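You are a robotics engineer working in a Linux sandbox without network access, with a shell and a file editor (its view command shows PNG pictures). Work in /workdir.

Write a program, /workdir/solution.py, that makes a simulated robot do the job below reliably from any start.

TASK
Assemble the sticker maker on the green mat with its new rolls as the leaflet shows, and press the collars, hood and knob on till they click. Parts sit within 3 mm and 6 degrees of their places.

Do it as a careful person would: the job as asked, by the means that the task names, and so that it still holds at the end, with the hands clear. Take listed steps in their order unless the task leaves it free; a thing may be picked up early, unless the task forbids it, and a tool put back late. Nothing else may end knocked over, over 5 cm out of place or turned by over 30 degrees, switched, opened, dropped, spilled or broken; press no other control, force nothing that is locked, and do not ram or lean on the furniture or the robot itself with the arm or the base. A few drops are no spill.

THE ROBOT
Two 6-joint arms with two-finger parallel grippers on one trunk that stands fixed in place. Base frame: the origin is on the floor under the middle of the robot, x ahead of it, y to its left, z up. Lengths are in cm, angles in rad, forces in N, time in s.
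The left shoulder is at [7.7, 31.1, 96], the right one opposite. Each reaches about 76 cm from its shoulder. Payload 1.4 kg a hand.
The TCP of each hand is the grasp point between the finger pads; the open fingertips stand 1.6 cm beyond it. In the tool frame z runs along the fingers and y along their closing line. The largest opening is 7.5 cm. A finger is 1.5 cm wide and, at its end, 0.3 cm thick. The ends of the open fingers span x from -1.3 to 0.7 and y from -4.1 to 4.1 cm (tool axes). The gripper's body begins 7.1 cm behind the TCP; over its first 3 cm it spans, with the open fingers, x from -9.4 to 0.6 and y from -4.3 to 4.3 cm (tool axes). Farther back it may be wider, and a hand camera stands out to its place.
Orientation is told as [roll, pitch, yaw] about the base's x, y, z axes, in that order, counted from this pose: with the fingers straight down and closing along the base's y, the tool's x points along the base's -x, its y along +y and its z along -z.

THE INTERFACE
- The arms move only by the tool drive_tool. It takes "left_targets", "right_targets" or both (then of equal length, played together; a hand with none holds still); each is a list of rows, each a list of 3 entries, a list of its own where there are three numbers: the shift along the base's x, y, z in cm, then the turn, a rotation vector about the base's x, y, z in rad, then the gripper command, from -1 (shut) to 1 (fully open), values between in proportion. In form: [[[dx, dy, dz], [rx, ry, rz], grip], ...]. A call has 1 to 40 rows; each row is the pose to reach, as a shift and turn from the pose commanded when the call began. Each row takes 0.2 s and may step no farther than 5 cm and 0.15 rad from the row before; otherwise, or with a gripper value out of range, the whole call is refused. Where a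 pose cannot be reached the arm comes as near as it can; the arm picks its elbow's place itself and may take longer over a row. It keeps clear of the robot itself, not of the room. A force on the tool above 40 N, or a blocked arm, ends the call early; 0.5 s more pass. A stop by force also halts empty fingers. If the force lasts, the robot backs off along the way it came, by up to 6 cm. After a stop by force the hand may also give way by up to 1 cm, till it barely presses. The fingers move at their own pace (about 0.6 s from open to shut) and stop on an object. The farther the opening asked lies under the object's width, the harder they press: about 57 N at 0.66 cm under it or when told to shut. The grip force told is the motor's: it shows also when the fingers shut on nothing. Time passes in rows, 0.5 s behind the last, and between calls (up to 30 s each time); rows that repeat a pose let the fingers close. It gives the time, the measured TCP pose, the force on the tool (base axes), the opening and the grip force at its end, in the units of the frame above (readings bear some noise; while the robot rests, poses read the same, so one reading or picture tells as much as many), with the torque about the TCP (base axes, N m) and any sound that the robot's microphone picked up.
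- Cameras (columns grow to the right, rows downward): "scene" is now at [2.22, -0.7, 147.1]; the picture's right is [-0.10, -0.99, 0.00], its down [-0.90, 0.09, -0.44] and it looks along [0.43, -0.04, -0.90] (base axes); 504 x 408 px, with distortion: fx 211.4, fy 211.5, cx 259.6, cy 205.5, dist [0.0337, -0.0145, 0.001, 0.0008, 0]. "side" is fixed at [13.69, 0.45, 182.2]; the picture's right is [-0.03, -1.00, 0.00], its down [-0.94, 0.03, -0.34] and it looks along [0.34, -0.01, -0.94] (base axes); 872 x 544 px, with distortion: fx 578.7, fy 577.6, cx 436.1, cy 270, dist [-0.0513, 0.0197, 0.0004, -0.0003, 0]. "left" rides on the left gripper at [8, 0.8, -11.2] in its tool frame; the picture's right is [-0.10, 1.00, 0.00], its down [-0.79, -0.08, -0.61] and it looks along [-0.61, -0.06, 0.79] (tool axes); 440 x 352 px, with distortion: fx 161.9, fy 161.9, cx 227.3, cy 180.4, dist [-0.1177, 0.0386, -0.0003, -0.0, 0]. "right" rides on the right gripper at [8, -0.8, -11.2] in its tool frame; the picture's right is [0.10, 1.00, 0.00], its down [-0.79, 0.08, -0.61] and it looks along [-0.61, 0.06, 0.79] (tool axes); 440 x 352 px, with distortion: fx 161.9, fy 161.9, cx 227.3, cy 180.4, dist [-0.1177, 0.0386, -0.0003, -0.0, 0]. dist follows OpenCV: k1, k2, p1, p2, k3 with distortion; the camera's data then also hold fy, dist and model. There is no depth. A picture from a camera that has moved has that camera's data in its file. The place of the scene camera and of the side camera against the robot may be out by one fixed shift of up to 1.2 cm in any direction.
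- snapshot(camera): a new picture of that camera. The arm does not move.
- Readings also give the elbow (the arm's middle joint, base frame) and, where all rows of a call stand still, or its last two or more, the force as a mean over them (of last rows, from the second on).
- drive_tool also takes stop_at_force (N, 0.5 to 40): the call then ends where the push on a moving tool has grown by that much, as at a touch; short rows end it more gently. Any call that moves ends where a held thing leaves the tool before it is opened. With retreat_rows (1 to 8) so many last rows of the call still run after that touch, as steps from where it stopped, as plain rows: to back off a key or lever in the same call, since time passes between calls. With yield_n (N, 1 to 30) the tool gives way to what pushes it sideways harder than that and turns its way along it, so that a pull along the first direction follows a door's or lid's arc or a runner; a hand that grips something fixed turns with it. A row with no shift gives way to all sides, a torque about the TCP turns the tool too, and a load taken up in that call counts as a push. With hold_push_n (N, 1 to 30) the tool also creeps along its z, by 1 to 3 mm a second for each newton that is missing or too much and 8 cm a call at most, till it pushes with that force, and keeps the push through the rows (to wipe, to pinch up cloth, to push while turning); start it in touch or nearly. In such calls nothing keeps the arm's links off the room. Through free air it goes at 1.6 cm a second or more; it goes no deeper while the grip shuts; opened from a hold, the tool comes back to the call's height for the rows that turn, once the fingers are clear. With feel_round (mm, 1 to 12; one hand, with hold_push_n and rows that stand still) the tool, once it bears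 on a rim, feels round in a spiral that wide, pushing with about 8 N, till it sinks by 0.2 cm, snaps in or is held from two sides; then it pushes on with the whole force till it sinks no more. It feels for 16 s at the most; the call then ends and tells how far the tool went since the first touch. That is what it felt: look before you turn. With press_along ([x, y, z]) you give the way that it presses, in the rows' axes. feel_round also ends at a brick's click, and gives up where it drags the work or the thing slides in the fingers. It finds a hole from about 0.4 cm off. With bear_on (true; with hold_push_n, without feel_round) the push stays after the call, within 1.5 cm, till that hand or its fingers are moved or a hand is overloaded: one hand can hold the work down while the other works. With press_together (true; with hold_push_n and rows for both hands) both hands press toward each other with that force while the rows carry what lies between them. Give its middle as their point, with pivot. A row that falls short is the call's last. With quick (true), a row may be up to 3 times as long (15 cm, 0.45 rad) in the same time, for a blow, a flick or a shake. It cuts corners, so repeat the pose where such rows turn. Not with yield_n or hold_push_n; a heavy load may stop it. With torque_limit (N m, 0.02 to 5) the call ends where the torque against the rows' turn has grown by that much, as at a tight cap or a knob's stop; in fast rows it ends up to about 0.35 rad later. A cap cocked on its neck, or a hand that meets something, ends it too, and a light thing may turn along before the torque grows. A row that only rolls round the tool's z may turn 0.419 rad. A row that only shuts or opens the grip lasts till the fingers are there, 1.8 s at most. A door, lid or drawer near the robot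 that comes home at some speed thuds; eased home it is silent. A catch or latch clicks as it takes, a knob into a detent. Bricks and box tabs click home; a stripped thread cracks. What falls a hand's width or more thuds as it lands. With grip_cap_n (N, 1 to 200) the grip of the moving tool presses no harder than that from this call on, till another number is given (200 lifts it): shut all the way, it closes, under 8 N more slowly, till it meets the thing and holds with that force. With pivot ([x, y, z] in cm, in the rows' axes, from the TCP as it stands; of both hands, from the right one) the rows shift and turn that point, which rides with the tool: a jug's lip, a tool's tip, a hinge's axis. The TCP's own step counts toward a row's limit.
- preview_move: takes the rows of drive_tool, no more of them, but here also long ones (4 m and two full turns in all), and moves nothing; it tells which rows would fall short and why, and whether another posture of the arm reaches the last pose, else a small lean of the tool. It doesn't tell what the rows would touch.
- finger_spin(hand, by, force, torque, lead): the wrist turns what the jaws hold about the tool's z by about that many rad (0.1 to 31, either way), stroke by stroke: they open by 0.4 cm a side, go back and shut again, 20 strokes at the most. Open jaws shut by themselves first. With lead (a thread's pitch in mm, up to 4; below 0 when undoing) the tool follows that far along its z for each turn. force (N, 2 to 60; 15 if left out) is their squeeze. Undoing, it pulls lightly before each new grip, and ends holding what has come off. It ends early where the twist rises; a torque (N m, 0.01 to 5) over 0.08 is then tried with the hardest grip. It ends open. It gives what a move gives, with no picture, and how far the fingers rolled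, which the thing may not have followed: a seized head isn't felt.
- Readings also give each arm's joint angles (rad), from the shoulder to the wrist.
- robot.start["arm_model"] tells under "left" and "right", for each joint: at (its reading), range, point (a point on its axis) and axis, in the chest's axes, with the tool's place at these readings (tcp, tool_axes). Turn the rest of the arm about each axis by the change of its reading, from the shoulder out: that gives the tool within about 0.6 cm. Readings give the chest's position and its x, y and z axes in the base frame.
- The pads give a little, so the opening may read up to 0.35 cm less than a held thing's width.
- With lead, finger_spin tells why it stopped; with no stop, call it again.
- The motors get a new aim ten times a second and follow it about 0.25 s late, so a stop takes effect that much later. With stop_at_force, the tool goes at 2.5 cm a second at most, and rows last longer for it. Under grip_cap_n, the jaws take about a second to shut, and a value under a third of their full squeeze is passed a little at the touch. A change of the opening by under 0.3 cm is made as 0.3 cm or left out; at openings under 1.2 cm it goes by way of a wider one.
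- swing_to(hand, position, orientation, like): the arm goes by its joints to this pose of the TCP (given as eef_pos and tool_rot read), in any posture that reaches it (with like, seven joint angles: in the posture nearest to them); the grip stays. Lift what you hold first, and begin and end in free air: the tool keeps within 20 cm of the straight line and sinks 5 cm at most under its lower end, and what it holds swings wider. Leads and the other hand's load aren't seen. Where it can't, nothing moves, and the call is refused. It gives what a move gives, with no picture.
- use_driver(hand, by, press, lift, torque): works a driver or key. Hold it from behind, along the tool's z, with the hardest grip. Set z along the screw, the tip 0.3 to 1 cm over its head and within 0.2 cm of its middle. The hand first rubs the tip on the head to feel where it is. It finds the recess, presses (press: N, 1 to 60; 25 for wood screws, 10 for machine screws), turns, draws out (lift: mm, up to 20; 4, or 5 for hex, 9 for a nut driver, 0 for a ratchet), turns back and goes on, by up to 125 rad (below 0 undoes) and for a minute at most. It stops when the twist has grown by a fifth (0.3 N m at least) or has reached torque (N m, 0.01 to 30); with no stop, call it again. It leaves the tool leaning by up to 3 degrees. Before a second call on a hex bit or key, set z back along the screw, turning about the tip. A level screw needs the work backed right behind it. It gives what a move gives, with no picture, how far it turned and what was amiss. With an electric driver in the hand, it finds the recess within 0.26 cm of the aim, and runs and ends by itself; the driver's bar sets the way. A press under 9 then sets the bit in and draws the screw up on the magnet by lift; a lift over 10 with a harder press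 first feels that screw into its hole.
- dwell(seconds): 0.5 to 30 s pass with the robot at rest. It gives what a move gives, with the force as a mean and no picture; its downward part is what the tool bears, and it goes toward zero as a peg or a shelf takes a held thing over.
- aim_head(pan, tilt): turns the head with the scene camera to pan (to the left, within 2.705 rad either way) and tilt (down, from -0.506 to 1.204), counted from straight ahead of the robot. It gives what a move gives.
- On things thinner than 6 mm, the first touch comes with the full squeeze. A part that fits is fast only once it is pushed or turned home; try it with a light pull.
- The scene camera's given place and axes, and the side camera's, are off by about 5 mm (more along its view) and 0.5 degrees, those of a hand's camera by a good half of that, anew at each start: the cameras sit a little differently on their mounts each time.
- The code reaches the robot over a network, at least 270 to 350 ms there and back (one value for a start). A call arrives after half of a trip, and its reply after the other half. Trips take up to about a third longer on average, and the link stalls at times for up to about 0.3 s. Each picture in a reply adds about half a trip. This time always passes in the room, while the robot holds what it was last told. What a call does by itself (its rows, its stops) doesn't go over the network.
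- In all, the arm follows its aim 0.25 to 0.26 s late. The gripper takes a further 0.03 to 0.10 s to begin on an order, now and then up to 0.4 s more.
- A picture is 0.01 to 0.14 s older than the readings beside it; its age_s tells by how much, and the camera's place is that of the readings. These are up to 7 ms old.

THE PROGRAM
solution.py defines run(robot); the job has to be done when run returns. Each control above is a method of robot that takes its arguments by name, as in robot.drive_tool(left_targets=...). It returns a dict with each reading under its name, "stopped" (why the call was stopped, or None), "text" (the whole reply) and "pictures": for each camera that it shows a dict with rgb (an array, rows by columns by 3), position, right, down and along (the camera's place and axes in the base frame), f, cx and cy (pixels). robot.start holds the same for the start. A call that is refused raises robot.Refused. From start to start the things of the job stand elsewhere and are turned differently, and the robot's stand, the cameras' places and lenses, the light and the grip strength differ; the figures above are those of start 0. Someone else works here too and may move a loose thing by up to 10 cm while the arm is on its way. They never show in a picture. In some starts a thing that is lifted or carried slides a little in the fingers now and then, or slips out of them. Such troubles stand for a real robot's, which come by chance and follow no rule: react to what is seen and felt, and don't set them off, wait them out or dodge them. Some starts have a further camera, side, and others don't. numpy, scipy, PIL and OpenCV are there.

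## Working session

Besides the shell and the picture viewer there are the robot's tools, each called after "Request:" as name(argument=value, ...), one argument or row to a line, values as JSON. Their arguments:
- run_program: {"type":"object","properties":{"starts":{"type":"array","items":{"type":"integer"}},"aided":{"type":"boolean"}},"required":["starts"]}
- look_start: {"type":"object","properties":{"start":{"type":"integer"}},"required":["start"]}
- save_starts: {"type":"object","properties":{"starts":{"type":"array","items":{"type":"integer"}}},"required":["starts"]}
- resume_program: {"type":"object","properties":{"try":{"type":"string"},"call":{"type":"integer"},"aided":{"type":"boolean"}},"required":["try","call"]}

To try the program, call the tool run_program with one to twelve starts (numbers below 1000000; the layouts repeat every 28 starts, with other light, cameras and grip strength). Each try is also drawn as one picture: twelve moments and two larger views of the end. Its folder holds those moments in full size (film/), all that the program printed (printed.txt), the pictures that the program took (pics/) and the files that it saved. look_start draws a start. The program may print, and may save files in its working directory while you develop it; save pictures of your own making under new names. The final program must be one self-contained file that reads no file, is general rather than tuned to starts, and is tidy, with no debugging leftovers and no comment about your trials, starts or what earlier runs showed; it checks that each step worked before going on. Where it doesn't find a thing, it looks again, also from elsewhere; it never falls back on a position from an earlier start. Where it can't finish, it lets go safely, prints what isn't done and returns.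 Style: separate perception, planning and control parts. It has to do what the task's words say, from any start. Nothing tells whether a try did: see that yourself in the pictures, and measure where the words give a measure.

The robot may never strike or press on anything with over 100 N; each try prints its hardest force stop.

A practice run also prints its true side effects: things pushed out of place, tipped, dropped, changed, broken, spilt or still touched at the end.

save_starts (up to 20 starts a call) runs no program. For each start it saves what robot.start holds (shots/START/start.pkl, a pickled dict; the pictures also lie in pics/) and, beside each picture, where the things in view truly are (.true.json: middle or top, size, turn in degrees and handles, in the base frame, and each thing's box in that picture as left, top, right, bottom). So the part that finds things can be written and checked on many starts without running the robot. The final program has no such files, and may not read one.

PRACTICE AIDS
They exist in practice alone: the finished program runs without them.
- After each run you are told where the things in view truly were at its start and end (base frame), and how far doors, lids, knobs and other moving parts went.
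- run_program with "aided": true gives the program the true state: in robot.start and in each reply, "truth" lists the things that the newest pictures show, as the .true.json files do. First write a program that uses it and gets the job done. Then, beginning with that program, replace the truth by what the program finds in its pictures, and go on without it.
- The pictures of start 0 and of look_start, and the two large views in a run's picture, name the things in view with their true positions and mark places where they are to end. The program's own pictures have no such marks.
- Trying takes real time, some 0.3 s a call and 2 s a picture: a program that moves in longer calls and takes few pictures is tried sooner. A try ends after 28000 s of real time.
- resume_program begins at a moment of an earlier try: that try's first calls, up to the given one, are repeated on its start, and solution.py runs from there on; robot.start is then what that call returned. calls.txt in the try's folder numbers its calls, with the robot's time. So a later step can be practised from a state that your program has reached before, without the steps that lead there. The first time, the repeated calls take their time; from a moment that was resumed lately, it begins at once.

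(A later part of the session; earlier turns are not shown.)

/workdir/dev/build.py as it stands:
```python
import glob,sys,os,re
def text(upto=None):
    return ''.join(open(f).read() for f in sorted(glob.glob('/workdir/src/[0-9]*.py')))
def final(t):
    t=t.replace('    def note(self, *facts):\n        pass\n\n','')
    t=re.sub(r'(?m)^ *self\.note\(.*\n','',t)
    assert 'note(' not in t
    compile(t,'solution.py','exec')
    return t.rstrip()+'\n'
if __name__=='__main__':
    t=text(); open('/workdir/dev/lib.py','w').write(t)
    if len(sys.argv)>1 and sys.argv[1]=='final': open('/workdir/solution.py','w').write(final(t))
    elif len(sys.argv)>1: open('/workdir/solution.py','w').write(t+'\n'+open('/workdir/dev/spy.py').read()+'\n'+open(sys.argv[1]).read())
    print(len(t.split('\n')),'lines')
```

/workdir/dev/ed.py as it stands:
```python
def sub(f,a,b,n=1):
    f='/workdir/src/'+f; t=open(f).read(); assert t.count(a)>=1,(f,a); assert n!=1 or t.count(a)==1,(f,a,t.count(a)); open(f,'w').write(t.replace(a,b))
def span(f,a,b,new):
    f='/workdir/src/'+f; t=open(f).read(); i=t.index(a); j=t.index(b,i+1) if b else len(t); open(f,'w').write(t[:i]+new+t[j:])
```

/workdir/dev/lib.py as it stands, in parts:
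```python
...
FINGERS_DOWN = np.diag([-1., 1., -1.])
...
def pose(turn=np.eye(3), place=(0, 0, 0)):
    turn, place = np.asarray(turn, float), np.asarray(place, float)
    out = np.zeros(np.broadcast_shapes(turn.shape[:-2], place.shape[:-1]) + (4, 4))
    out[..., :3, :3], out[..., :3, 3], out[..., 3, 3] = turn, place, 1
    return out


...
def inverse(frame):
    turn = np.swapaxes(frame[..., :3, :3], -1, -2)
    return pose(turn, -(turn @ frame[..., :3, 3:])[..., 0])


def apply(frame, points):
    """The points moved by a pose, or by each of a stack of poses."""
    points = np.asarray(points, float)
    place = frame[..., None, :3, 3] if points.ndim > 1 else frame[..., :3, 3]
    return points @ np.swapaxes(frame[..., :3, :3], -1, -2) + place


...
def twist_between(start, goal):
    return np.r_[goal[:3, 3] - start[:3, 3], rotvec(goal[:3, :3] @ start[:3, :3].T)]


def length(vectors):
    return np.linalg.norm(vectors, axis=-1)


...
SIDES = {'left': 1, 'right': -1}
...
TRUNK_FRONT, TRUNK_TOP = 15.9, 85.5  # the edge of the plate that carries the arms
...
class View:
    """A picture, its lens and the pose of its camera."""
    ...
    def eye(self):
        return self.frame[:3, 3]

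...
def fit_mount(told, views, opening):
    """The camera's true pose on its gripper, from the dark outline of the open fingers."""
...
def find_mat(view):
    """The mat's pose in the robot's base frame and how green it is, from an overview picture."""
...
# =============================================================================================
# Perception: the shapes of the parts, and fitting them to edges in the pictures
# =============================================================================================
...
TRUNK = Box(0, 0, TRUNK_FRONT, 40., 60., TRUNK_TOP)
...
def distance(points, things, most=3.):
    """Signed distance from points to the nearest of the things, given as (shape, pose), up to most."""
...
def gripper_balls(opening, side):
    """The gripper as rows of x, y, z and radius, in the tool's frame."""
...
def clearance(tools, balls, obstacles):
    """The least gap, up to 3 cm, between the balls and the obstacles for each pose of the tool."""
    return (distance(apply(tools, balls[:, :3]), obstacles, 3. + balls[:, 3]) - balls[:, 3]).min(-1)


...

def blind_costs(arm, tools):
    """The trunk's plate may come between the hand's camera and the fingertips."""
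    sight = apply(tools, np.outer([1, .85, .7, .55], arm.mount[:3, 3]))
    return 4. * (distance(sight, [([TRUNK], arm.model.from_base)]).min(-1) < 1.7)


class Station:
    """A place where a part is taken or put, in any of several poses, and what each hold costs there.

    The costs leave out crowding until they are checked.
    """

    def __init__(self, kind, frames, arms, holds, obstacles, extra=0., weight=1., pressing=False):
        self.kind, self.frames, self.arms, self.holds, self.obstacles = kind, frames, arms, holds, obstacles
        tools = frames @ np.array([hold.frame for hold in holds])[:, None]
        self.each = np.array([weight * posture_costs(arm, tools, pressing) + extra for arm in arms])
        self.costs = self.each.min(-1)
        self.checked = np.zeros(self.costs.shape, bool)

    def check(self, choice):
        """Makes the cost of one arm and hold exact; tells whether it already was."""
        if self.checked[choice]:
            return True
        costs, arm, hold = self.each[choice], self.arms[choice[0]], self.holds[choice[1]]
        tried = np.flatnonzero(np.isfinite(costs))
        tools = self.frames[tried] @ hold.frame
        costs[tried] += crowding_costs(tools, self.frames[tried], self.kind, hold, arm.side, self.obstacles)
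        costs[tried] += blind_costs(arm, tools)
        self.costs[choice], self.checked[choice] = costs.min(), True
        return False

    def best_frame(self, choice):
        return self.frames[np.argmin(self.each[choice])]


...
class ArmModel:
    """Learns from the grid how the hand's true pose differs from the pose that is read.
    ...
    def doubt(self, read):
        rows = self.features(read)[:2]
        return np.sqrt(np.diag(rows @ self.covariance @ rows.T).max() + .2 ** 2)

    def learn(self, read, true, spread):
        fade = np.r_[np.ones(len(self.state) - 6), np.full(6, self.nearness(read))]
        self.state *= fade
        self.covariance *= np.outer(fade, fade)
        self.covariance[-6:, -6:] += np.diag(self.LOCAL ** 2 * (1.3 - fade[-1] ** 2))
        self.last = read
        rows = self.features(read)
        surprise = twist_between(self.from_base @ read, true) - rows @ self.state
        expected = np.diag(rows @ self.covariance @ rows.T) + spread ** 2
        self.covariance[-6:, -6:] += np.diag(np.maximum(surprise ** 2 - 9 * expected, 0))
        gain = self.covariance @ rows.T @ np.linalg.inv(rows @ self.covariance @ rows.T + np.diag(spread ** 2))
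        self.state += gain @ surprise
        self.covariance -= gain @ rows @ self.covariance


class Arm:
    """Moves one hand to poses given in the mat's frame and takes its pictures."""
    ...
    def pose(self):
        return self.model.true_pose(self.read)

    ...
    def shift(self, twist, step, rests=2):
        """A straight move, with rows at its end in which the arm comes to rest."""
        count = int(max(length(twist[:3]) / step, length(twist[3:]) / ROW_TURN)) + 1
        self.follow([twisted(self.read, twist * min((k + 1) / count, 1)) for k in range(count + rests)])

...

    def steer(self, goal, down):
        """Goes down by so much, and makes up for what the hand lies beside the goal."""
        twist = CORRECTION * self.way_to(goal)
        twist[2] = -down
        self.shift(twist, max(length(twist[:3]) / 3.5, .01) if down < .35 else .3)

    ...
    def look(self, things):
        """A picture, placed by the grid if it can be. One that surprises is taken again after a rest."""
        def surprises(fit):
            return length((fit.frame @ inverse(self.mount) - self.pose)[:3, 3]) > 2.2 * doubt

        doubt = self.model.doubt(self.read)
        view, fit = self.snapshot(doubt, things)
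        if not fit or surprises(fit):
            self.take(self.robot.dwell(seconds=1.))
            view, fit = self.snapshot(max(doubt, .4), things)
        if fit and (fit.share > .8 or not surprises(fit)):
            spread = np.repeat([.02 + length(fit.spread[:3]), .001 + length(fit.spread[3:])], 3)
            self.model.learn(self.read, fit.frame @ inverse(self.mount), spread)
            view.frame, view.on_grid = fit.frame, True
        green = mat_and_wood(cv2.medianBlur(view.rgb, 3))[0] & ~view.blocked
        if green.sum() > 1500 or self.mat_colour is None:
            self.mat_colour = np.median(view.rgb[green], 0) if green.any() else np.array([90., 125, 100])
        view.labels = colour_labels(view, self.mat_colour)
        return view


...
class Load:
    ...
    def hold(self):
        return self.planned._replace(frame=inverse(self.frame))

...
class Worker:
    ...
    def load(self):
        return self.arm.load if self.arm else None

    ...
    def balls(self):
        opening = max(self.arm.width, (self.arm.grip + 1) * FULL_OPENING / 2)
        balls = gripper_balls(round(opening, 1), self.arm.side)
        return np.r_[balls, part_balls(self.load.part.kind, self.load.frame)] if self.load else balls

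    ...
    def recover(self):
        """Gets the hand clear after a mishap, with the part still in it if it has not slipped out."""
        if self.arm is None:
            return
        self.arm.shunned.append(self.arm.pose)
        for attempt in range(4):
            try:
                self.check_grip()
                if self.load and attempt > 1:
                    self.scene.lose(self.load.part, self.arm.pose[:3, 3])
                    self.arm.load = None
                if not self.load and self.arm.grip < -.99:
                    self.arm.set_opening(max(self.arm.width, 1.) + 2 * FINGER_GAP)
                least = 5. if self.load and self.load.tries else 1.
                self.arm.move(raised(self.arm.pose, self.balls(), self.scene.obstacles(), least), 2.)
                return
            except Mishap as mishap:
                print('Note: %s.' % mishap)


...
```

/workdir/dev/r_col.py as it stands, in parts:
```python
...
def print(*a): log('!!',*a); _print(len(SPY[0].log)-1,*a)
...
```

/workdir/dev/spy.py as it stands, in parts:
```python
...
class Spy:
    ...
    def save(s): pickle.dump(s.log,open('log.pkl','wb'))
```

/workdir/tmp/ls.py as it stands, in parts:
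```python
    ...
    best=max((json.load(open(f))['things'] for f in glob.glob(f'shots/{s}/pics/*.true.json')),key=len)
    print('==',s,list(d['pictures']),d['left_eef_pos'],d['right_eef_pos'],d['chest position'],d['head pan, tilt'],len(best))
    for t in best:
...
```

View /workdir/runs/062_start101/film.png

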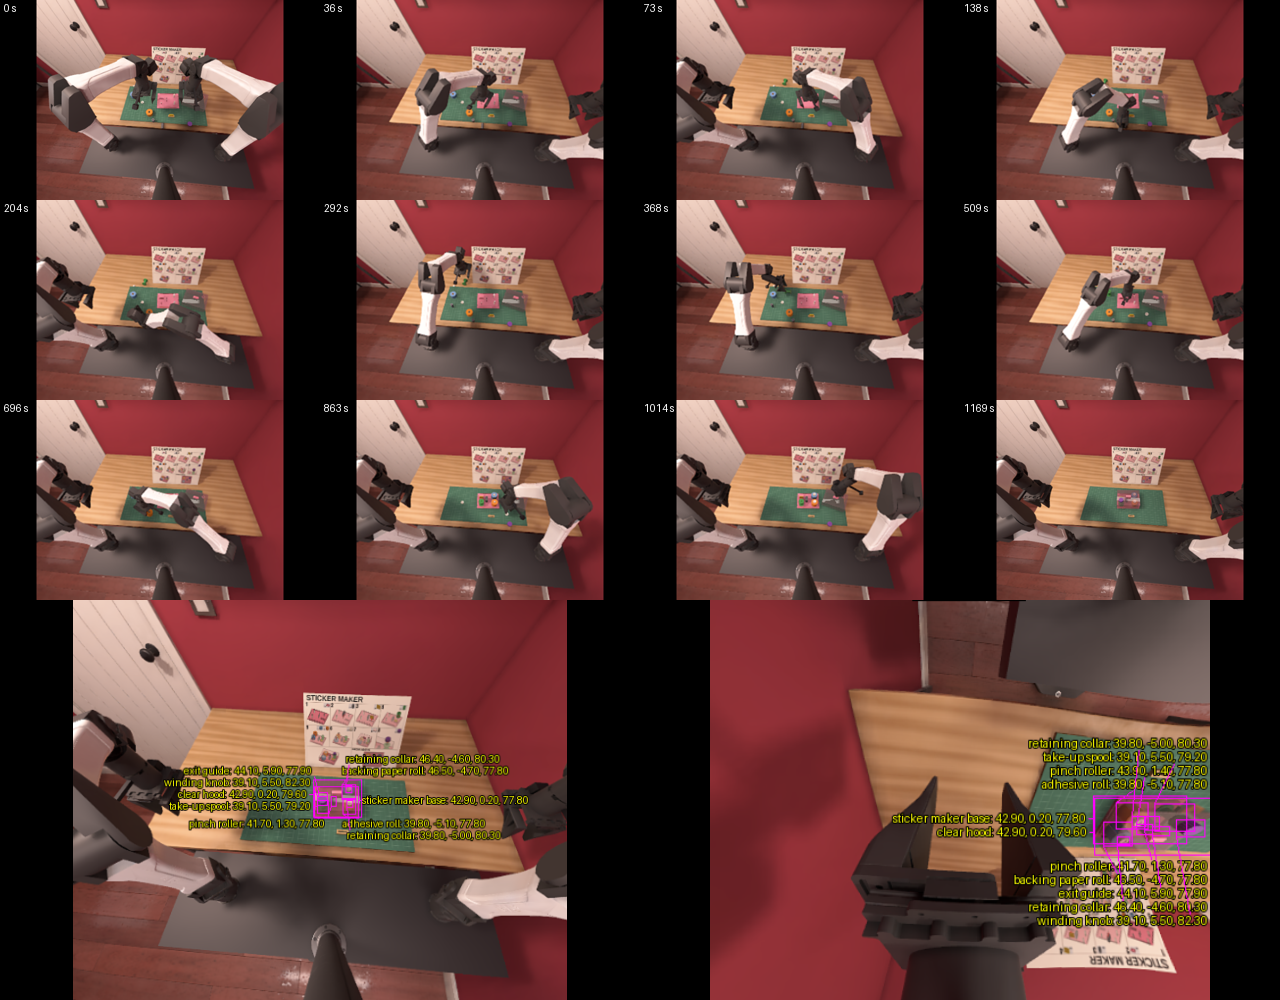

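```bash
cd /workdir/runs/062_start101; ls pics | sed -n 1,8p; sed -n 36,135p calls.txt | awk '{printf "%s:%s:%s ", $1,$2,substr($4,1,2)}'; echo; ls pics | grep png | tr '\n' ' ' | cut -c1-1300; cat pics/$(ls pics | grep json | sed -n 30p); cat ../../src/10_geometry.py | sed -n 85,170p; grep -n "TRUNK" -r ../../src | cut -c1-200
```

```text
000_left.json
000_left.png
000_right.json
000_right.png
000_scene.json
000_scene.png
000_side.json
000_side.png
36:112.7:dr 37:113.0:sn 38:117.0:dr 39:117.3:sn 40:130.7:dr 41:131.0:sn 42:132.8:dr 43:133.1:sn 44:135.0:dr 45:136.4:dr 46:138.1:dr 47:138.4:sn 48:140.0:dr 49:140.3:sn 50:142.2:dr 51:142.4:sn 52:147.9:dr 53:148.2:sn 54:150.2:dr 55:150.5:sn 56:152.3:dr 57:153.7:dr 58:155.5:dr 59:156.8:dr 60:158.6:dr 61:158.9:sn 62:166.2:dr 63:166.5:sn 64:171.1:dr 65:171.4:sn 66:176.1:dr 67:176.4:sn 68:185.1:dr 69:193.6:dr 70:193.8:sn 71:195.6:dr 72:195.9:sn 73:197.8:dr 74:199.4:dr 75:199.7:sn 76:201.7:dw 77:202.0:sn 78:204.4:dr 79:205.8:dr 80:206.1:sn 81:208.1:dw 82:208.4:sn 83:209.9:dr 84:210.9:dr 85:212.8:dr 86:217.0:dr 87:218.8:dr 88:223.1:dr 89:224.9:dr 90:235.7:dr 91:238.3:dr 92:243.7:dr 93:244.0:sn 94:245.8:dr 95:246.1:sn 96:248.0:dr 97:249.6:dr 98:249.9:sn 99:251.7:dr 100:252.9:dr 101:253.2:sn 102:255.1:dr 103:255.4:sn 104:263.6:dr 105:263.9:sn 106:265.9:dr 107:267.3:dr 108:268.8:dr 109:269.1:sn 110:270.9:dr 111:272.3:dr 112:274.3:dr 113:275.6:dr 114:277.4:dr 115:277.7:sn 116:286.4:dr 117:287.4:dr 118:287.7:sn 119:292.4:dr 120:292.7:sn 121:297.4:dr 122:297.7:sn 123:306.5:dr 124:306.8:sn 125:309.1:dr 126:309.4:sn 127:311.2:dr 128:312.6:dr 129:314.2:dr 130:314.6:sn 131:316.7:dr 132:317.0:sn 133:318.9:dr 134:319.2:sn 135:326.6:dr 
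000_left.png 000_right.png 000_scene.png 000_side.png 004_scene.png 006_left.png 009_left.png 011_left.png 015_left.png 017_left.png 020_left.png 022_left.png 027_right.png 030_right.png 032_right.png 036_right.png 038_right.png 041_right.png 043_right.png 049_left.png 051_left.png 054_left.png 057_left.png 059_left.png 064_left.png 066_left.png 068_left.png 071_left.png 073_left.png 080_left.png 083_left.png 085_left.png 088_left.png 092_right.png 094_right.png 097_right.png 099_right.png 103_right.png 105_right.png 118_left.png 120_left.png 124_left.png 127_left.png 129_left.png 132_left.png 136_left.png 142_left.png 146_left.png 149_left.png 151_left.png 153_left.png 156_left.png 160_left.png 162_left.png 164_left.png 167_left.png 169_left.png 174_left.png 178_left.png 180_left.png 182_left.png 185_left.png 187_left.png 192_left.png 195_left.png 197_left.png 200_left.png 204_left.png 210_left.png 213_left.png 215_left.png 217_left.png 219_left.png 222_left.png 226_left.png 228_left.png 230_left.png 232_left.png 236_left.png 242_left.png 244_left.png 246_left.png 250_left.png 252_left.png 255_left.png 257_left.png 261_left.png 265_left.png 268_left.png 275_left.png 278_right.png 280_right.png 287_right.png 289_right.png 291_right.png 293_right.png 295_right.png 297_right.png 30
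{"position": [28.49, 21.27, 95.17], "right": [-0.6582, 0.7519, 0.0358], "down": [0.7209, 0.6159, 0.3178], "along": [0.2169, 0.2351, -0.9474], "f": 161.9, "cx": 227.3, "cy": 180.4, "fy": 161.9, "dist": [-0.1177, 0.0386, -0.0003, -0.0, 0], "model": "radial", "age_s": 0.024}    return np.arctan2(frame[..., 1, 0], frame[..., 0, 0])


def wrapped(angle, period=2 * np.pi):
    return (angle + period / 2) % period - period / 2


def tool_turn(yaw, pitch=0., roll=0.):
    """Tool axes. With pitch the fingers point ahead along the yaw; roll tips the closing line."""
    return about(2, yaw) @ about(1, -np.asarray(pitch)) @ about(0, roll) @ FINGERS_DOWN


# ---- The arm's links, in the robot's base frame ----

SIDES = {'left': 1, 'right': -1}
JOINT_LOW = np.array([-2.583, -1.536, 0.24, -1.536, 0.035, -2.059])
JOINT_HIGH = np.array([3.019, 2.059, 3.054, 1.536, 3.107, 2.059])
SHOULDER_OUT, UPPER_ARM, WRIST_DROP = 2., 26.4, 7.4
FOREARM = np.array([24.5, 0., 6.])
WRIST_TO_TCP = np.array([-4.4, 0., -16.63])
TRUNK_FRONT, TRUNK_TOP = 15.9, 85.5  # the edge of the plate that carries the arms


def shoulder(side):
    return np.array([6., 30. * side, 96.])


def forward(q, side):
    """The tool's pose for six joint angles (or a stack of them)."""
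    q = np.moveaxis(np.asarray(q, float), -1, 0)
    turn = about(2, -side * q[0])
    place = shoulder(side) + turn[..., 0] * SHOULDER_OUT
    turn = turn @ about(1, q[1])
    place = place + turn[..., 2] * UPPER_ARM
    turn = turn @ about(1, q[2] - np.pi / 2)
    place = place + turn @ FOREARM
    turn = turn @ about(1, q[3] - np.pi / 2)
    place = place - turn[..., 2] * WRIST_DROP
    turn = turn @ about(0, side * (q[4] - np.pi / 2)) @ about(2, side * q[5])
    return pose(turn @ FINGERS_DOWN, place + turn @ WRIST_TO_TCP)


def joints_for(tool, side):
    """Joint angles for a tool pose (or a stack); out of reach, the elbow is beyond its limit."""
    turn = tool[..., :3, :3] @ FINGERS_DOWN
    wrist = tool[..., :3, 3] - turn @ WRIST_TO_TCP - shoulder(side)
    bearing = np.arctan2(wrist[..., 1], wrist[..., 0])
    local = about(2, -bearing) @ turn
    lean = np.arctan2(local[..., 0, 2], local[..., 2, 2])
    swing = -np.arcsin(np.clip(local[..., 1, 2], -1, 1))
    spin = np.arctan2(local[..., 1, 0], local[..., 1, 1])
    out = np.hypot(wrist[..., 0], wrist[..., 1]) - SHOULDER_OUT + WRIST_DROP * np.sin(lean)
    up = wrist[..., 2] + WRIST_DROP * np.cos(lean)
    fore = length(FOREARM)
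    cosine = (out ** 2 + up ** 2 - UPPER_ARM ** 2 - fore ** 2) / (2 * UPPER_ARM * fore)
    bend = np.arccos(np.clip(cosine, -1, 1))
    lift = np.arctan2(out, up) - np.arctan2(fore * np.sin(bend), UPPER_ARM + fore * np.cos(bend))
    elbow = bend + np.arctan2(FOREARM[2], FOREARM[0])
    return np.stack([-side * bearing, lift, elbow - np.maximum(cosine - 1, 0),
                     lean - lift - elbow + np.pi, side * swing + np.pi / 2, side * spin], -1)


def joint_margin(q):
    """How far the joints are from their limits; a nearly straight elbow counts for less."""
    room = np.minimum(q - JOINT_LOW, JOINT_HIGH - q)
    room[..., 2] *= 0.3
    return room.min(-1)


def within_limits(q):
    return np.clip(q, JOINT_LOW + [.04, .04, .1, .04, .04, .04], JOINT_HIGH - .04)


def wrist_lever(q, side):
    """The longer of the levers that an upright force at the TCP has on the wrist's two hinges."""
    heights = forward(q[..., None, :] + .01 * np.eye(6)[[0, 3, 4]], side)[..., 2, 3]
    return abs(heights - heights[..., :1]).max(-1) / .01


def jacobian(q, side):
    here, moved = forward(q, side), forward(q + 1e-5 * np.eye(6), side)
    turns = rotvec(moved[:, :3, :3] @ here[:3, :3].T)
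    return np.c_[moved[:, :3, 3] - here[:3, 3], turns].T / 1e-5

../../src/50_planning.py:159:    return 4. * (distance(sight, [([TRUNK], arm.model.from_base)]).min(-1) < 1.7)
../../src/50_planning.py:425:                target[None], apply(tools[0], arm.mount[:3, 3]), [([TRUNK], arm.model.from_base)], -2.5)[0]:
../../src/10_geometry.py:105:TRUNK_FRONT, TRUNK_TOP = 15.9, 85.5  # the edge of the plate that carries the arms
../../src/70_skills.py:504:        self.scene.furniture.append(([TRUNK], inverse(mat)))
../../src/30_shapes.py:24:TRUNK = Box(0, 0, TRUNK_FRONT, 40., 60., TRUNK_TOP)
../../src/20_camera.py:128:        crossing = x + rays[:, 0] * min(TRUNK_TOP - z, 0) / np.minimum(rays[:, 2], -1e-3)
../../src/20_camera.py:129:        hidden = (crossing < TRUNK_FRONT + .8).reshape(rows.shape)
```

```bash
cd /workdir/dev; cat > t92.py <<'EOF'
from lib import *
import json,glob,sys
from PIL import Image
d='/workdir/runs/062_start101/pics/'
np.set_printoptions(precision=2,suppress=True,linewidth=170)
def cam(f):
    j=json.load(open(f)); return pose(np.array([j['right'],j['down'],j['along']]).T,j['position'])
M={'left':pose(np.array([[-.1,1,0],[-.79,-.08,-.61],[-.61,-.06,.79]]).T,[8,.8,-11.2]),'right':pose(np.array([[.1,1,0],[-.79,.08,-.61],[-.61,.06,.79]]).T,[8,-.8,-11.2])}
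ims=[]
for f in sorted(glob.glob(d+'*t.json')):
    n=int(f.split('/')[-1][:3]); name=f.split('_')[-1][:-5]
    if 54<=n<=136:
        T=cam(f)@inverse(M[name]); b=gripper_balls(3.3,SIDES[name]); P=apply(T,b[:,:3]); g=distance(P,[([TRUNK],np.eye(4))],9.)-b[:,3]; k=g.argmin()
        print(n,name,T[:3,3],'z',T[:3,2],'x',T[:3,0],'gap %.2f'%g[k],'ball',b[k],'at',P[k])
        if n in (73,92,94,97,99,103,105,118): ims.append(np.array(Image.open(f[:-4]+'png'))[...,:3])
Image.fromarray(np.vstack([np.hstack(ims[:4]),np.hstack(ims[4:8])])).save('/tmp/k.png')
EOF
python t92.py
```

```text
54 left [23.29  2.66 85.25] z [-0.05  0.04 -1.  ] x [-0.95  0.3   0.06] gap 5.50 ball [ -4.4   0.  -11.    3.5] at [28.    0.9  95.96]
57 left [20.92  3.93 80.34] z [-0.31  0.04 -0.95] x [-0.95 -0.05  0.31] gap 3.91 ball [0.5  1.76 1.5  0.11] at [19.92  5.73 79.16]
59 left [21.    3.95 79.22] z [-0.32  0.04 -0.94] x [-0.95 -0.06  0.32] gap 3.96 ball [0.5  1.76 1.5  0.11] at [19.97  5.74 78.06]
64 left [20.89  3.95 76.9 ] z [-0.32  0.04 -0.94] x [-0.95 -0.06  0.32] gap 3.85 ball [0.5  1.76 1.5  0.11] at [19.86  5.74 75.74]
66 left [20.86  3.91 76.9 ] z [-0.32  0.04 -0.94] x [-0.95 -0.06  0.32] gap 3.82 ball [0.5  1.76 1.5  0.11] at [19.83  5.69 75.73]
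68 left [20.75  4.04 78.9 ] z [-0.33  0.04 -0.94] x [-0.95 -0.06  0.33] gap 3.70 ball [0.5  1.76 1.5  0.11] at [19.71  5.84 77.74]
71 left [31.32 23.95 79.59] z [-0.25 -0.2  -0.95] x [-0.65 -0.7   0.31] gap 5.50 ball [ -4.4   0.  -11.    3.5] at [36.92 29.16 88.62]
73 left [31.27 24.22 78.2 ] z [-0.27 -0.19 -0.94] x [-0.64 -0.7   0.33] gap 5.50 ball [ -4.4   0.  -11.    3.5] at [37.05 29.4  87.12]
80 left [31.16 24.23 81.98] z [-0.27 -0.19 -0.94] x [-0.64 -0.71  0.32] gap 5.50 ball [ -4.4   0.  -11.    3.5] at [36.91 29.43 90.92]
83 left [32.41 23.33 85.31] z [-0.07  0.01 -1.  ] x [-0.64  0.77  0.05] gap 5.50 ball [ -4.4   0.  -11.    3.5] at [36.01 19.89 96.04]
85 left [33.31 23.79 84.98] z [-0.08  0.01 -0.99] x [-0.98  0.18  0.08] gap 5.50 ball [ -4.4   0.  -11.    3.5] at [38.51 22.87 95.58]
88 left [33.87 25.05 84.91] z [-0.07  0.   -1.  ] x [-0.87 -0.5   0.06] gap 5.50 ball [ -4.4   0.  -11.    3.5] at [38.5  27.25 95.58]
92 right [31.03 22.91 80.47] z [ 0.55  0.58 -0.6 ] x [-0.42 -0.43 -0.8 ] gap 3.19 ball [ 10.     0.3  -12.45   0.65] at [19.74 11.63 79.88]
94 right [30.83 22.83 78.57] z [ 0.55  0.57 -0.61] x [-0.43 -0.43 -0.8 ] gap 2.93 ball [ 10.     0.3  -12.45   0.65] at [19.48 11.6  78.16]
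97 right [30.95 23.1  76.22] z [ 0.55  0.57 -0.6 ] x [-0.43 -0.43 -0.8 ] gap 2.99 ball [ 10.     0.3  -12.45   0.65] at [19.54 11.94 75.7 ]
99 right [30.95 23.1  76.22] z [ 0.55  0.57 -0.6 ] x [-0.43 -0.43 -0.8 ] gap 2.99 ball [ 10.     0.3  -12.45   0.65] at [19.54 11.94 75.7 ]
103 right [28.62 22.87 77.49] z [ 0.54  0.58 -0.6 ] x [-0.43 -0.43 -0.8 ] gap 0.82 ball [ 10.     0.3  -12.45   0.65] at [17.37 11.54 76.97]
105 right [28.61 22.87 77.49] z [ 0.54  0.58 -0.6 ] x [-0.43 -0.43 -0.8 ] gap 0.81 ball [ 10.     0.3  -12.45   0.65] at [17.36 11.54 76.97]
118 left [30.86 24.24 80.14] z [ 0.45  0.52 -0.72] x [-0.53 -0.5  -0.69] gap 2.05 ball [ 10.     1.9  -12.45   0.65] at [18.6  14.07 82.36]
120 left [30.77 24.37 78.61] z [ 0.48  0.49 -0.72] x [-0.56 -0.47 -0.69] gap 1.38 ball [ 10.     1.9  -12.45   0.65] at [17.93 14.94 80.78]
124 left [30.6  24.34 76.21] z [ 0.48  0.49 -0.72] x [-0.56 -0.47 -0.69] gap 1.21 ball [ 10.     1.9  -12.45   0.65] at [17.76 14.91 78.4 ]
127 left [30.7  24.28 76.17] z [ 0.48  0.49 -0.72] x [-0.56 -0.47 -0.69] gap 1.33 ball [ 10.     1.9  -12.45   0.65] at [17.88 14.83 78.4 ]
129 left [30.51 24.35 78.33] z [ 0.47  0.5  -0.73] x [-0.56 -0.47 -0.69] gap 1.15 ball [ 10.     1.9  -12.45   0.65] at [17.7  14.89 80.62]
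132 left [36.96 29.07 81.47] z [-0.17 -0.71 -0.67] x [-0.05 -0.68  0.73] gap 5.50 ball [ -4.4   0.  -11.    3.5] at [39.08 39.93 85.66]
136 left [36.84 29.32 80.35] z [-0.17 -0.72 -0.67] x [-0.04 -0.68  0.74] gap 5.50 ball [ -4.4   0.  -11.    3.5] at [38.92 40.21 84.47]
```

View /tmp/k.png

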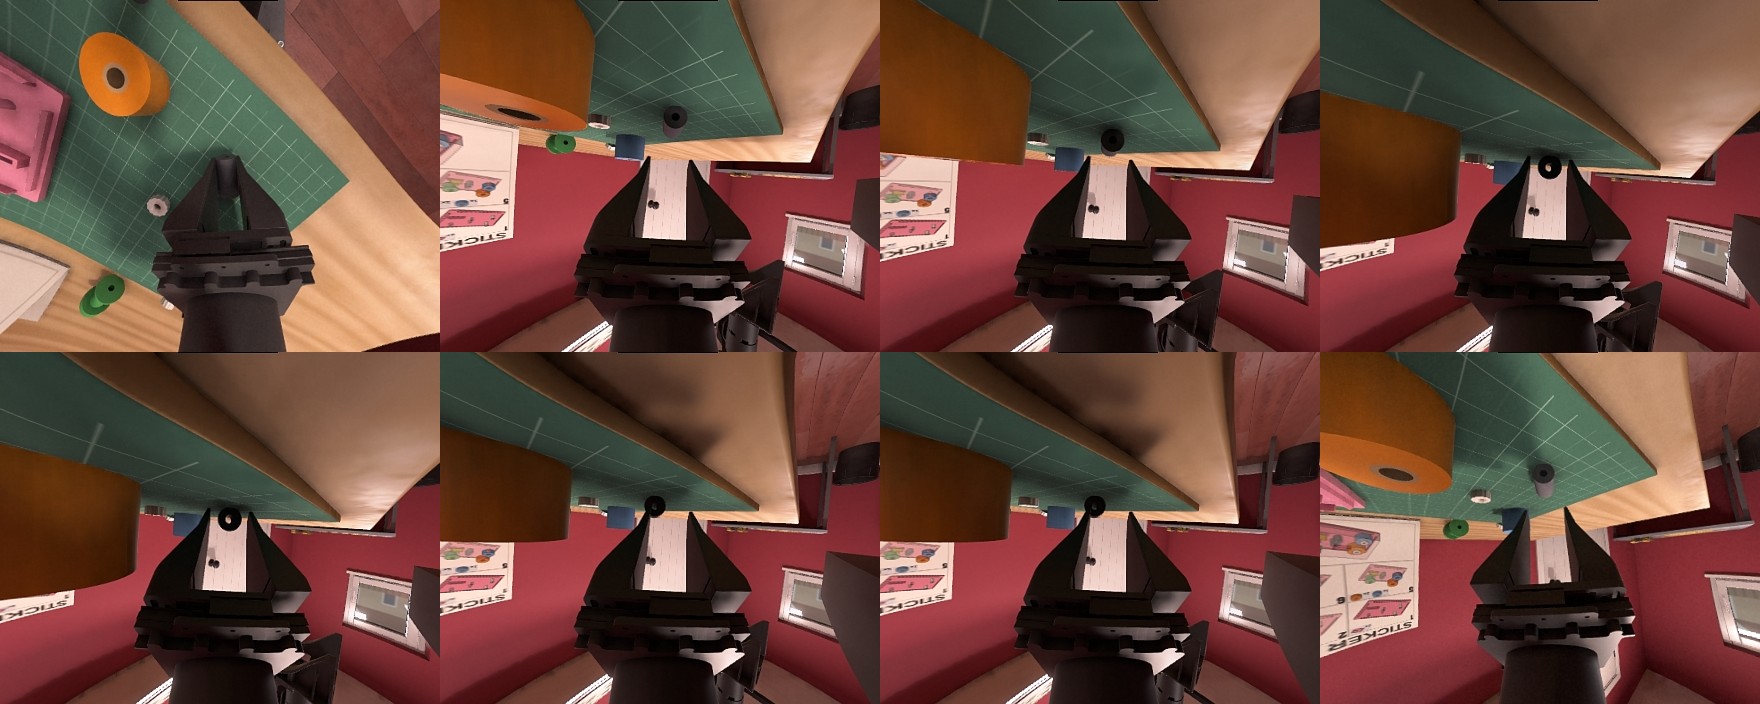

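```bash
cd /workdir/dev; sed -n '/^def register_on_grid/,/^def fit_mount/p' ../src/20_camera.py | head -90; sed -n '/^def fit_grid/,/^def register/p' ../src/20_camera.py | head -70
cat > t93.py <<'EOF'
from lib import *
import lib,json,glob,sys
from PIL import Image
d='/workdir/runs/062_start101/pics/'
np.set_printoptions(precision=2,suppress=True,linewidth=170)
def pic(f):
    j=json.load(open(f)); j['rgb']=np.array(Image.open(f[:-4]+'png'))[...,:3]; return j
M=pose(np.array([[.1,1,0],[-.79,.08,-.61],[-.61,.06,.79]]).T,[8,-.8,-11.2])
class R:
    def snapshot(s,camera): return {'pictures':{camera:pic(s.f)}}
r=R(); p0=pic(d+'000_right.json'); T=View(p0).told@inverse(M); U,_,V=np.linalg.svd(T[:3,:3]); T[:3,:3]=U@V
r.start={'pictures':{'right':p0},'right_tool_rot':Rotation.from_matrix(T[:3,:3]@FINGERS_DOWN).as_euler('xyz'),'right_eef_pos':T[:3,3],'right_grip_width':7.5}
arm=Arm(r,'right'); mat=find_mat(View(pic(d+'004_scene.json')))[0]; print(mat[:3,3]); arm.model=ArmModel(-1,mat); views=[]
reg=lib.register_on_grid; LAST=[None]
def spy(view,doubt):
    LAST[0]=reg(view,doubt); return LAST[0]
lib.register_on_grid=spy
for f in sorted(glob.glob(d+'*right.json'))[1:14]:
    n=int(f.split('/')[-1][:3]); r.f=f
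    if n==92: arm.mount=fit_mount(arm.told_mount,views,7.5)[0]; arm.width=3.3
    arm.read=View(pic(f)).told@inverse(arm.told_mount); doubt=arm.model.doubt(arm.read)
    view,fit=arm.snapshot(max(doubt,.4) if n in(99,105) else doubt,[]); views.append(view)
    if LAST[0]:
        g,lead=LAST[0]; tw=twist_between(arm.pose,g.frame@inverse(arm.mount))
        print(n,'doubt %.2f h %.1f lead %.1f share %.2f'%(doubt,view.frame[2,3],lead,g.share),'surprise',tw[:3],np.degrees(tw[3:]),'spread',g.spread[:3],'sure',fit is not None,[(k,round(float(v),2)) for k,v in g._asdict().items() if np.ndim(v)==0])
    else: print(n,'none')
    if fit and n<95: arm.model.learn(arm.read,fit.frame@inverse(arm.mount),np.repeat([.02+length(fit.spread[:3]),.001+length(fit.spread[3:])],3))
EOF
python t93.py
```

```text
def register_on_grid(view, doubt):
    """The camera's pose from the grid, given a guess in view.frame that is off by about doubt.

    Returns the fit and by how much its grid cell beats the next best one, or None.
    """
    uv, normals, strength = grid_ridges(view)
    if len(uv) < 80:
        return None
    rays = view.rays(uv)
    planes = unit(np.cross(rays, view.rays(uv + normals[:, ::-1] * [1, -1])))
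    weight = np.minimum(strength, .1) * 10
    guess = turn = view.frame[:3, :3]
    for scale in (.2, .12, .08, .06, .05, .05):
        normal = planes @ turn.T
        direction = np.eye(3)[(abs(normal[:, 1]) < abs(normal[:, 0])).astype(int)]
        miss, jac = (normal * direction).sum(1), np.cross(normal, direction)
        trust = weight / (1 + (miss / scale) ** 2) ** 2
        information = jac.T @ (jac * trust[:, None]) + .01 * np.eye(3)
        turn = rotation(np.linalg.solve(information, -jac.T @ (trust * miss))) @ turn
    lever = np.array([0, 0, 12.])
    anchor = apply(view.frame, lever)
    starts = [turn, guess] + [about(axis, angle) @ turn for axis in (0, 1) for angle in (-.04, .04)]
    best, clutter = None, .2 * view.tinted[uv[:, 1].astype(int), uv[:, 0].astype(int)].mean()
    for start in starts:
        fit = lock_on_grid(pose(start, anchor - start @ lever), view.focal[0], rays, planes, weight,
                           min(.5 + 2 * doubt, 3.))
        if best is None or fit.share > best.share:
            best = fit
        if best.share > .88 - clutter:
            break
    if best.share < .7 - clutter or best.count < 70:
        return None
    off = apply(best.frame, lever)[:2] - anchor[:2]
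    shifts = GRID_STEP * (np.mgrid[-2:3, -2:3].reshape(2, -1).T - np.round(off / GRID_STEP))
    costs = cell_costs(view, best.frame, shifts) + .5 * (length(off + shifts) / doubt) ** 2
    first, second = np.argsort(costs)[:2]
    return best._replace(frame=shifted(best.frame, np.r_[shifts[first], 0])), costs[second] - costs[first]

[40.75  2.75 74.9 ]
27 doubt 1.86 h 25.1 lead 17.2 share 0.97 surprise [ 0.68 -0.01  0.01] [-1.2  -2.86 -0.14] spread [0.02 0.01 0.01] sure True [('share', 0.97), ('count', 2588.0)]
30 doubt 0.37 h 24.3 lead 14.6 share 0.96 surprise [ 0.1   0.27 -0.34] [0.05 0.38 0.16] spread [0.05 0.02 0.02] sure True [('share', 0.96), ('count', 655.0)]
32 doubt 0.33 h 24.6 lead 34.4 share 0.95 surprise [ 0.03 -0.04 -0.12] [0.56 0.36 0.29] spread [0.04 0.07 0.02] sure True [('share', 0.95), ('count', 973.0)]
36 doubt 0.29 h 25.1 lead 22.4 share 0.96 surprise [ 0.24 -0.08 -0.05] [-0.22  0.04 -0.12] spread [0.02 0.01 0.01] sure True [('share', 0.96), ('count', 1704.0)]
38 doubt 0.26 h 22.9 lead 34.6 share 1.00 surprise [-0.06  0.05 -0.01] [-0.19 -0.2   0.13] spread [0.01 0.01 0.01] sure True [('share', 1.0), ('count', 2663.0)]
41 doubt 0.23 h 24.5 lead 40.0 share 0.99 surprise [ 0.22 -0.06 -0.1 ] [-0.37 -0.19 -0.19] spread [0.01 0.01 0.01] sure True [('share', 0.99), ('count', 3204.0)]
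43 doubt 0.23 h 24.7 lead 40.1 share 0.98 surprise [ 0.09 -0.08 -0.02] [-0.03 -0.05 -0.07] spread [0.02 0.01 0.01] sure True [('share', 0.98), ('count', 2284.0)]
92 doubt 0.34 h 5.6 lead 14.6 share 0.95 surprise [ 0.06 -0.16  0.09] [-0.05  0.16  0.2 ] spread [0.01 0.   0.01] sure True [('share', 0.95), ('count', 1180.0)]
94 doubt 0.20 h 3.9 lead 48.6 share 0.98 surprise [-0.01 -0.01  0.  ] [-0.07 -0.08  0.01] spread [0.   0.   0.01] sure True [('share', 0.98), ('count', 858.0)]
97 doubt 0.20 h 1.5 lead 33.3 share 1.00 surprise [ 2.37  0.34 -1.03] [ 2.05 -0.75 -0.27] spread [0. 0. 0.] sure True [('share', 1.0), ('count', 263.0)]
99 doubt 0.20 h 1.5 lead 8.6 share 1.00 surprise [ 2.39  0.32 -1.05] [ 1.63 -1.09 -0.39] spread [0. 0. 0.] sure True [('share', 1.0), ('count', 252.0)]
103 doubt 0.20 h 2.7 lead 48.4 share 0.97 surprise [-0.03  0.01 -0.02] [-0.07 -0.44 -0.2 ] spread [0.02 0.01 0.01] sure True [('share', 0.97), ('count', 356.0)]
105 doubt 0.20 h 2.7 lead 12.4 share 0.98 surprise [-0.02  0.01 -0.02] [-0.07 -0.44 -0.2 ] spread [0.02 0.01 0.01] sure True [('share', 0.98), ('count', 360.0)]
```

```bash
cd /workdir/dev; cat > t94.py <<'EOF'
from lib import *
import json,glob,sys
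def cam(f):
    j=json.load(open(f)); return pose(np.array([j['right'],j['down'],j['along']]).T,j['position'])
M={'left':pose(np.array([[-.1,1,0],[-.79,-.08,-.61],[-.61,-.06,.79]]).T,[8,.8,-11.2]),'right':pose(np.array([[.1,1,0],[-.79,.08,-.61],[-.61,.06,.79]]).T,[8,-.8,-11.2])}
out=[]
for d in sorted(glob.glob('/workdir/runs/%s_start*'%sys.argv[1])):
    fs=glob.glob(d+'/pics/*t.json')
    if len(fs)<50: continue
    g=[];h=[]
    for f in fs:
        name=f.split('_')[-1][:-5]; C=cam(f); T=C@inverse(M[name]); b=gripper_balls(3.3,SIDES[name]); P=apply(T,b[:,:3]); g.append((distance(P,[([TRUNK],np.eye(4))],12.)-b[:,3]).min()); h.append(C[2,3]-75)
    out.append('%s g%.1f h%.1f'%(d.split('start')[-1],min(g),min(h)))
print(' | '.join(out))
EOF
python t94.py '0[56]*'
cat > /tmp/e.py <<'EOF'
from ed import *
sub('60_arm.py','''        """A picture, placed by the grid if it can be. One that surprises is taken again after a rest."""
''','''        """A picture, placed by the grid if it can be. One that surprises is taken again after a rest.

        Seen from just above the mat, the grid is too ambiguous to overrule the readings.
        """
''')
sub('60_arm.py',"        if fit and (fit.share > .8 or not surprises(fit)):","        if fit and (fit.share > .8 and min(view.eye[2], fit.frame[2, 3]) > 4 or not surprises(fit)):")
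sub('60_arm.py','''    def steer(self, goal, down):''','''    def leave_trunk(self, balls):
        """Goes ahead and a little up, if the hand could catch under the trunk's plate as it rises."""
        x, _, z = apply(self.read, balls[:, :3]).T
        ahead = np.max(TRUNK_FRONT + 1.5 + balls[:, 3] - x, initial=0, where=z < TRUNK_TOP)
        if ahead:
            self.shift(np.array([ahead, 0, 1.5, 0, 0, 0]), 1.)

    def steer(self, goal, down):''')
sub('70_skills.py','''                least = 5. if self.load and self.load.tries else 1.
''','''                self.arm.leave_trunk(self.balls())
                least = 5. if self.load and self.load.tries else 1.
''')
span('50_planning.py','def blind_costs','class Station','''def trunk_costs(arm, tools, hold):
    """The trunk's plate is known only roughly, and may come between the hand's camera and the fingertips."""
    trunk = [([TRUNK], arm.model.from_base)]
    sight = apply(tools, np.outer([1, .85, .7, .55], arm.mount[:3, 3]))
    gaps = clearance(tools, gripper_balls(hold.opening, arm.side), trunk)
    return 4. * (distance(sight, trunk).min(-1) < 1.7) + 2.5 * np.maximum(3 - gaps, 0)


''')
sub('50_planning.py','blind_costs(arm, tools)','trunk_costs(arm, tools, hold)')
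EOF
PYTHONPATH=. python /tmp/e.py; python build.py; grep -n "def eye" -A3 ../src/20_camera.py; cat t17.py
```

```text
1004 g5.1 h10.0 | 1022 g2.7 h8.6 | 1027 g6.1 h3.5 | 1046 g6.8 h3.8 | 1061 g1.8 h4.2 | 1095 g4.1 h2.2 | 53 g1.5 h4.1 | 54 g6.6 h4.9 | 1027 g8.5 h6.8 | 1061 g1.9 h4.1 | 53 g1.4 h2.6 | 58 g3.3 h6.5 | 59 g3.0 h7.8 | 60 g1.4 h2.3 | 61 g1.9 h2.7 | 62 g6.4 h3.2 | 63 g3.9 h9.5 | 64 g5.4 h9.9 | 65 g8.5 h1.9 | 66 g5.8 h3.7 | 67 g3.8 h10.5 | 68 g1.8 h11.5 | 69 g1.1 h5.3 | 70 g2.7 h8.5 | 71 g0.3 h3.1 | 72 g1.5 h4.1 | 73 g0.4 h1.8 | 74 g2.5 h2.3 | 75 g8.5 h6.9 | 76 g0.4 h2.0 | 77 g7.1 h8.0 | 78 g7.6 h4.9 | 79 g3.6 h7.7 | 80 g5.3 h10.0 | 81 g0.6 h4.5 | 82 g4.3 h4.3 | 83 g2.6 h8.0 | 84 g7.1 h4.3 | 85 g3.0 h10.4 | 86 g3.4 h6.5 | 87 g4.3 h2.4 | 88 g1.7 h2.0 | 100 g1.3 h4.6 | 89 g1.7 h2.6 | 90 g7.0 h3.3 | 91 g3.2 h9.6 | 92 g5.1 h8.8 | 93 g8.5 h7.5 | 94 g5.8 h6.1 | 95 g3.6 h10.3 | 96 g2.4 h6.6 | 97 g0.9 h2.9 | 98 g2.8 h8.7 | 99 g1.3 h4.4 | 3 g1.5 h1.3 | 5 g6.4 h1.3 | 101 g0.8 h1.5 | 102 g4.4 h2.0 | 103 g8.5 h6.7 | 104 g0.5 h8.5 | 105 g8.4 h8.4 | 106 g8.1 h4.8 | 107 g3.6 h8.1 | 108 g5.1 h9.9 | 109 g0.5 h4.0 | 110 g2.2 h4.2 | 111 g2.4 h7.8 | 112 g7.9 h4.2
2545 lines
75:    def eye(self):
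76-        return self.frame[:3, 3]
77-
78-    def project(self, points, frame=None):
from tools import *
from truth import truth
class A: pass
def scene_of(s):
    T=truth(s); g=[t for t in T if t['k']=='guide'][0]; m=[t for t in T if t['k']=='mat']
    mat=flat_pose(*m[0]['centre'],np.radians(m[0]['yaw']+90)) if m else flat_pose(g['centre'][0]+10.5,g['centre'][1]+6,74.9)
    sc=Scene(); used=[]
    for p in sc.parts:
        t=[t for t in T if KIND.get(t['name'])==p.kind and id(t) not in used][0]; used.append(id(t)); c=apply(inverse(mat),t['centre'])
        R=about(2,np.radians(t['yaw'])-yaw_of(mat))
        if t['tilt']>3:
            k=np.argmax(abs(c[:2])-MAT_HALF); R=rotation(np.radians(t['tilt'])*np.cross(UP,np.eye(3)[k]*np.sign(c[k])))
            p.frame=pose(R,c-R@middle_of(p.kind))
        else: p.frame=pose(R,[c[0],c[1],0])
    sc.furniture.append(([Box(1.,0,1.,21,-1,30)],pose(about(1,.38),(24.5 if s in(4,9) else 22,-8,-.9))))
    sc.furniture+=[([TRUNK],inverse(mat)),([HOLDER],flat_pose(-10.5,-6,0,np.pi/2))]
    arms=[]
    for n,sd in SIDES.items():
        a=A(); a.name=n; a.side=sd; a.shunned=[]; a.model=ArmModel(sd,mat); a.shoulder=apply(inverse(mat),shoulder(sd)); arms.append(a)
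    return sc,arms,mat
def desc(T): 
    z=T[:3,2]; return 'y%4.0f p%3.0f'%(np.degrees(np.arctan2(-T[0,1],T[1,1])),np.degrees(np.arcsin(-T[2,0])))
def one(s):
    sc,arms,mat=scene_of(s); out='%d:'%s; t0=time.time()
    for st in STEPS:
        for it in range(4):
            goals=lookalikes(st.kind,sc.base.frame@st.seat)
            c=[(plan_leg(sc,p,goals,arms),p) for p in sc.parts if p.kind==st.kind and p.seat is None]
            c=[x for x in c if x[0]]
            if not c: out+=' [%s FAIL]'%st.kind; p=[p for p in sc.parts if p.kind==st.kind and p.seat is None][0]; p.seat=st.seat; p.frame=None; break
            leg,p=min(c,key=lambda x:x[0].cost)
            if V: out+='\n  %-14s %5s c%.1f w%.1f take %s %s put %s %s %s'%(st.kind,leg.arm.name,leg.cost,leg.hold.width,desc(leg.take@leg.hold.frame),leg.take[:2,3],desc(leg.put@leg.hold.frame),leg.put[:2,3],'' if leg.last else 'relay t%.0f'%np.degrees(tilt_of(leg.put)))
            elif it==0: out+=' %s %.0f'%(st.kind[:3],leg.cost)
            if leg.last: p.seat=st.seat; p.frame=None; break
            p.frame=leg.put if tilt_of(leg.put)>1 else flat_pose(*leg.put[:2,3],0,yaw_of(leg.put))
    return out+'  %.0fs'%(time.time()-t0)
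V=len(sys.argv)>1
if __name__=='__main__':
    from multiprocessing import Pool
    print({k:len(holds_for(k,False)) for k in HANDLES})
    for o in Pool(2).imap(one,[int(a) for a in sys.argv[1:]] or range(28)): print(o,flush=True)
```

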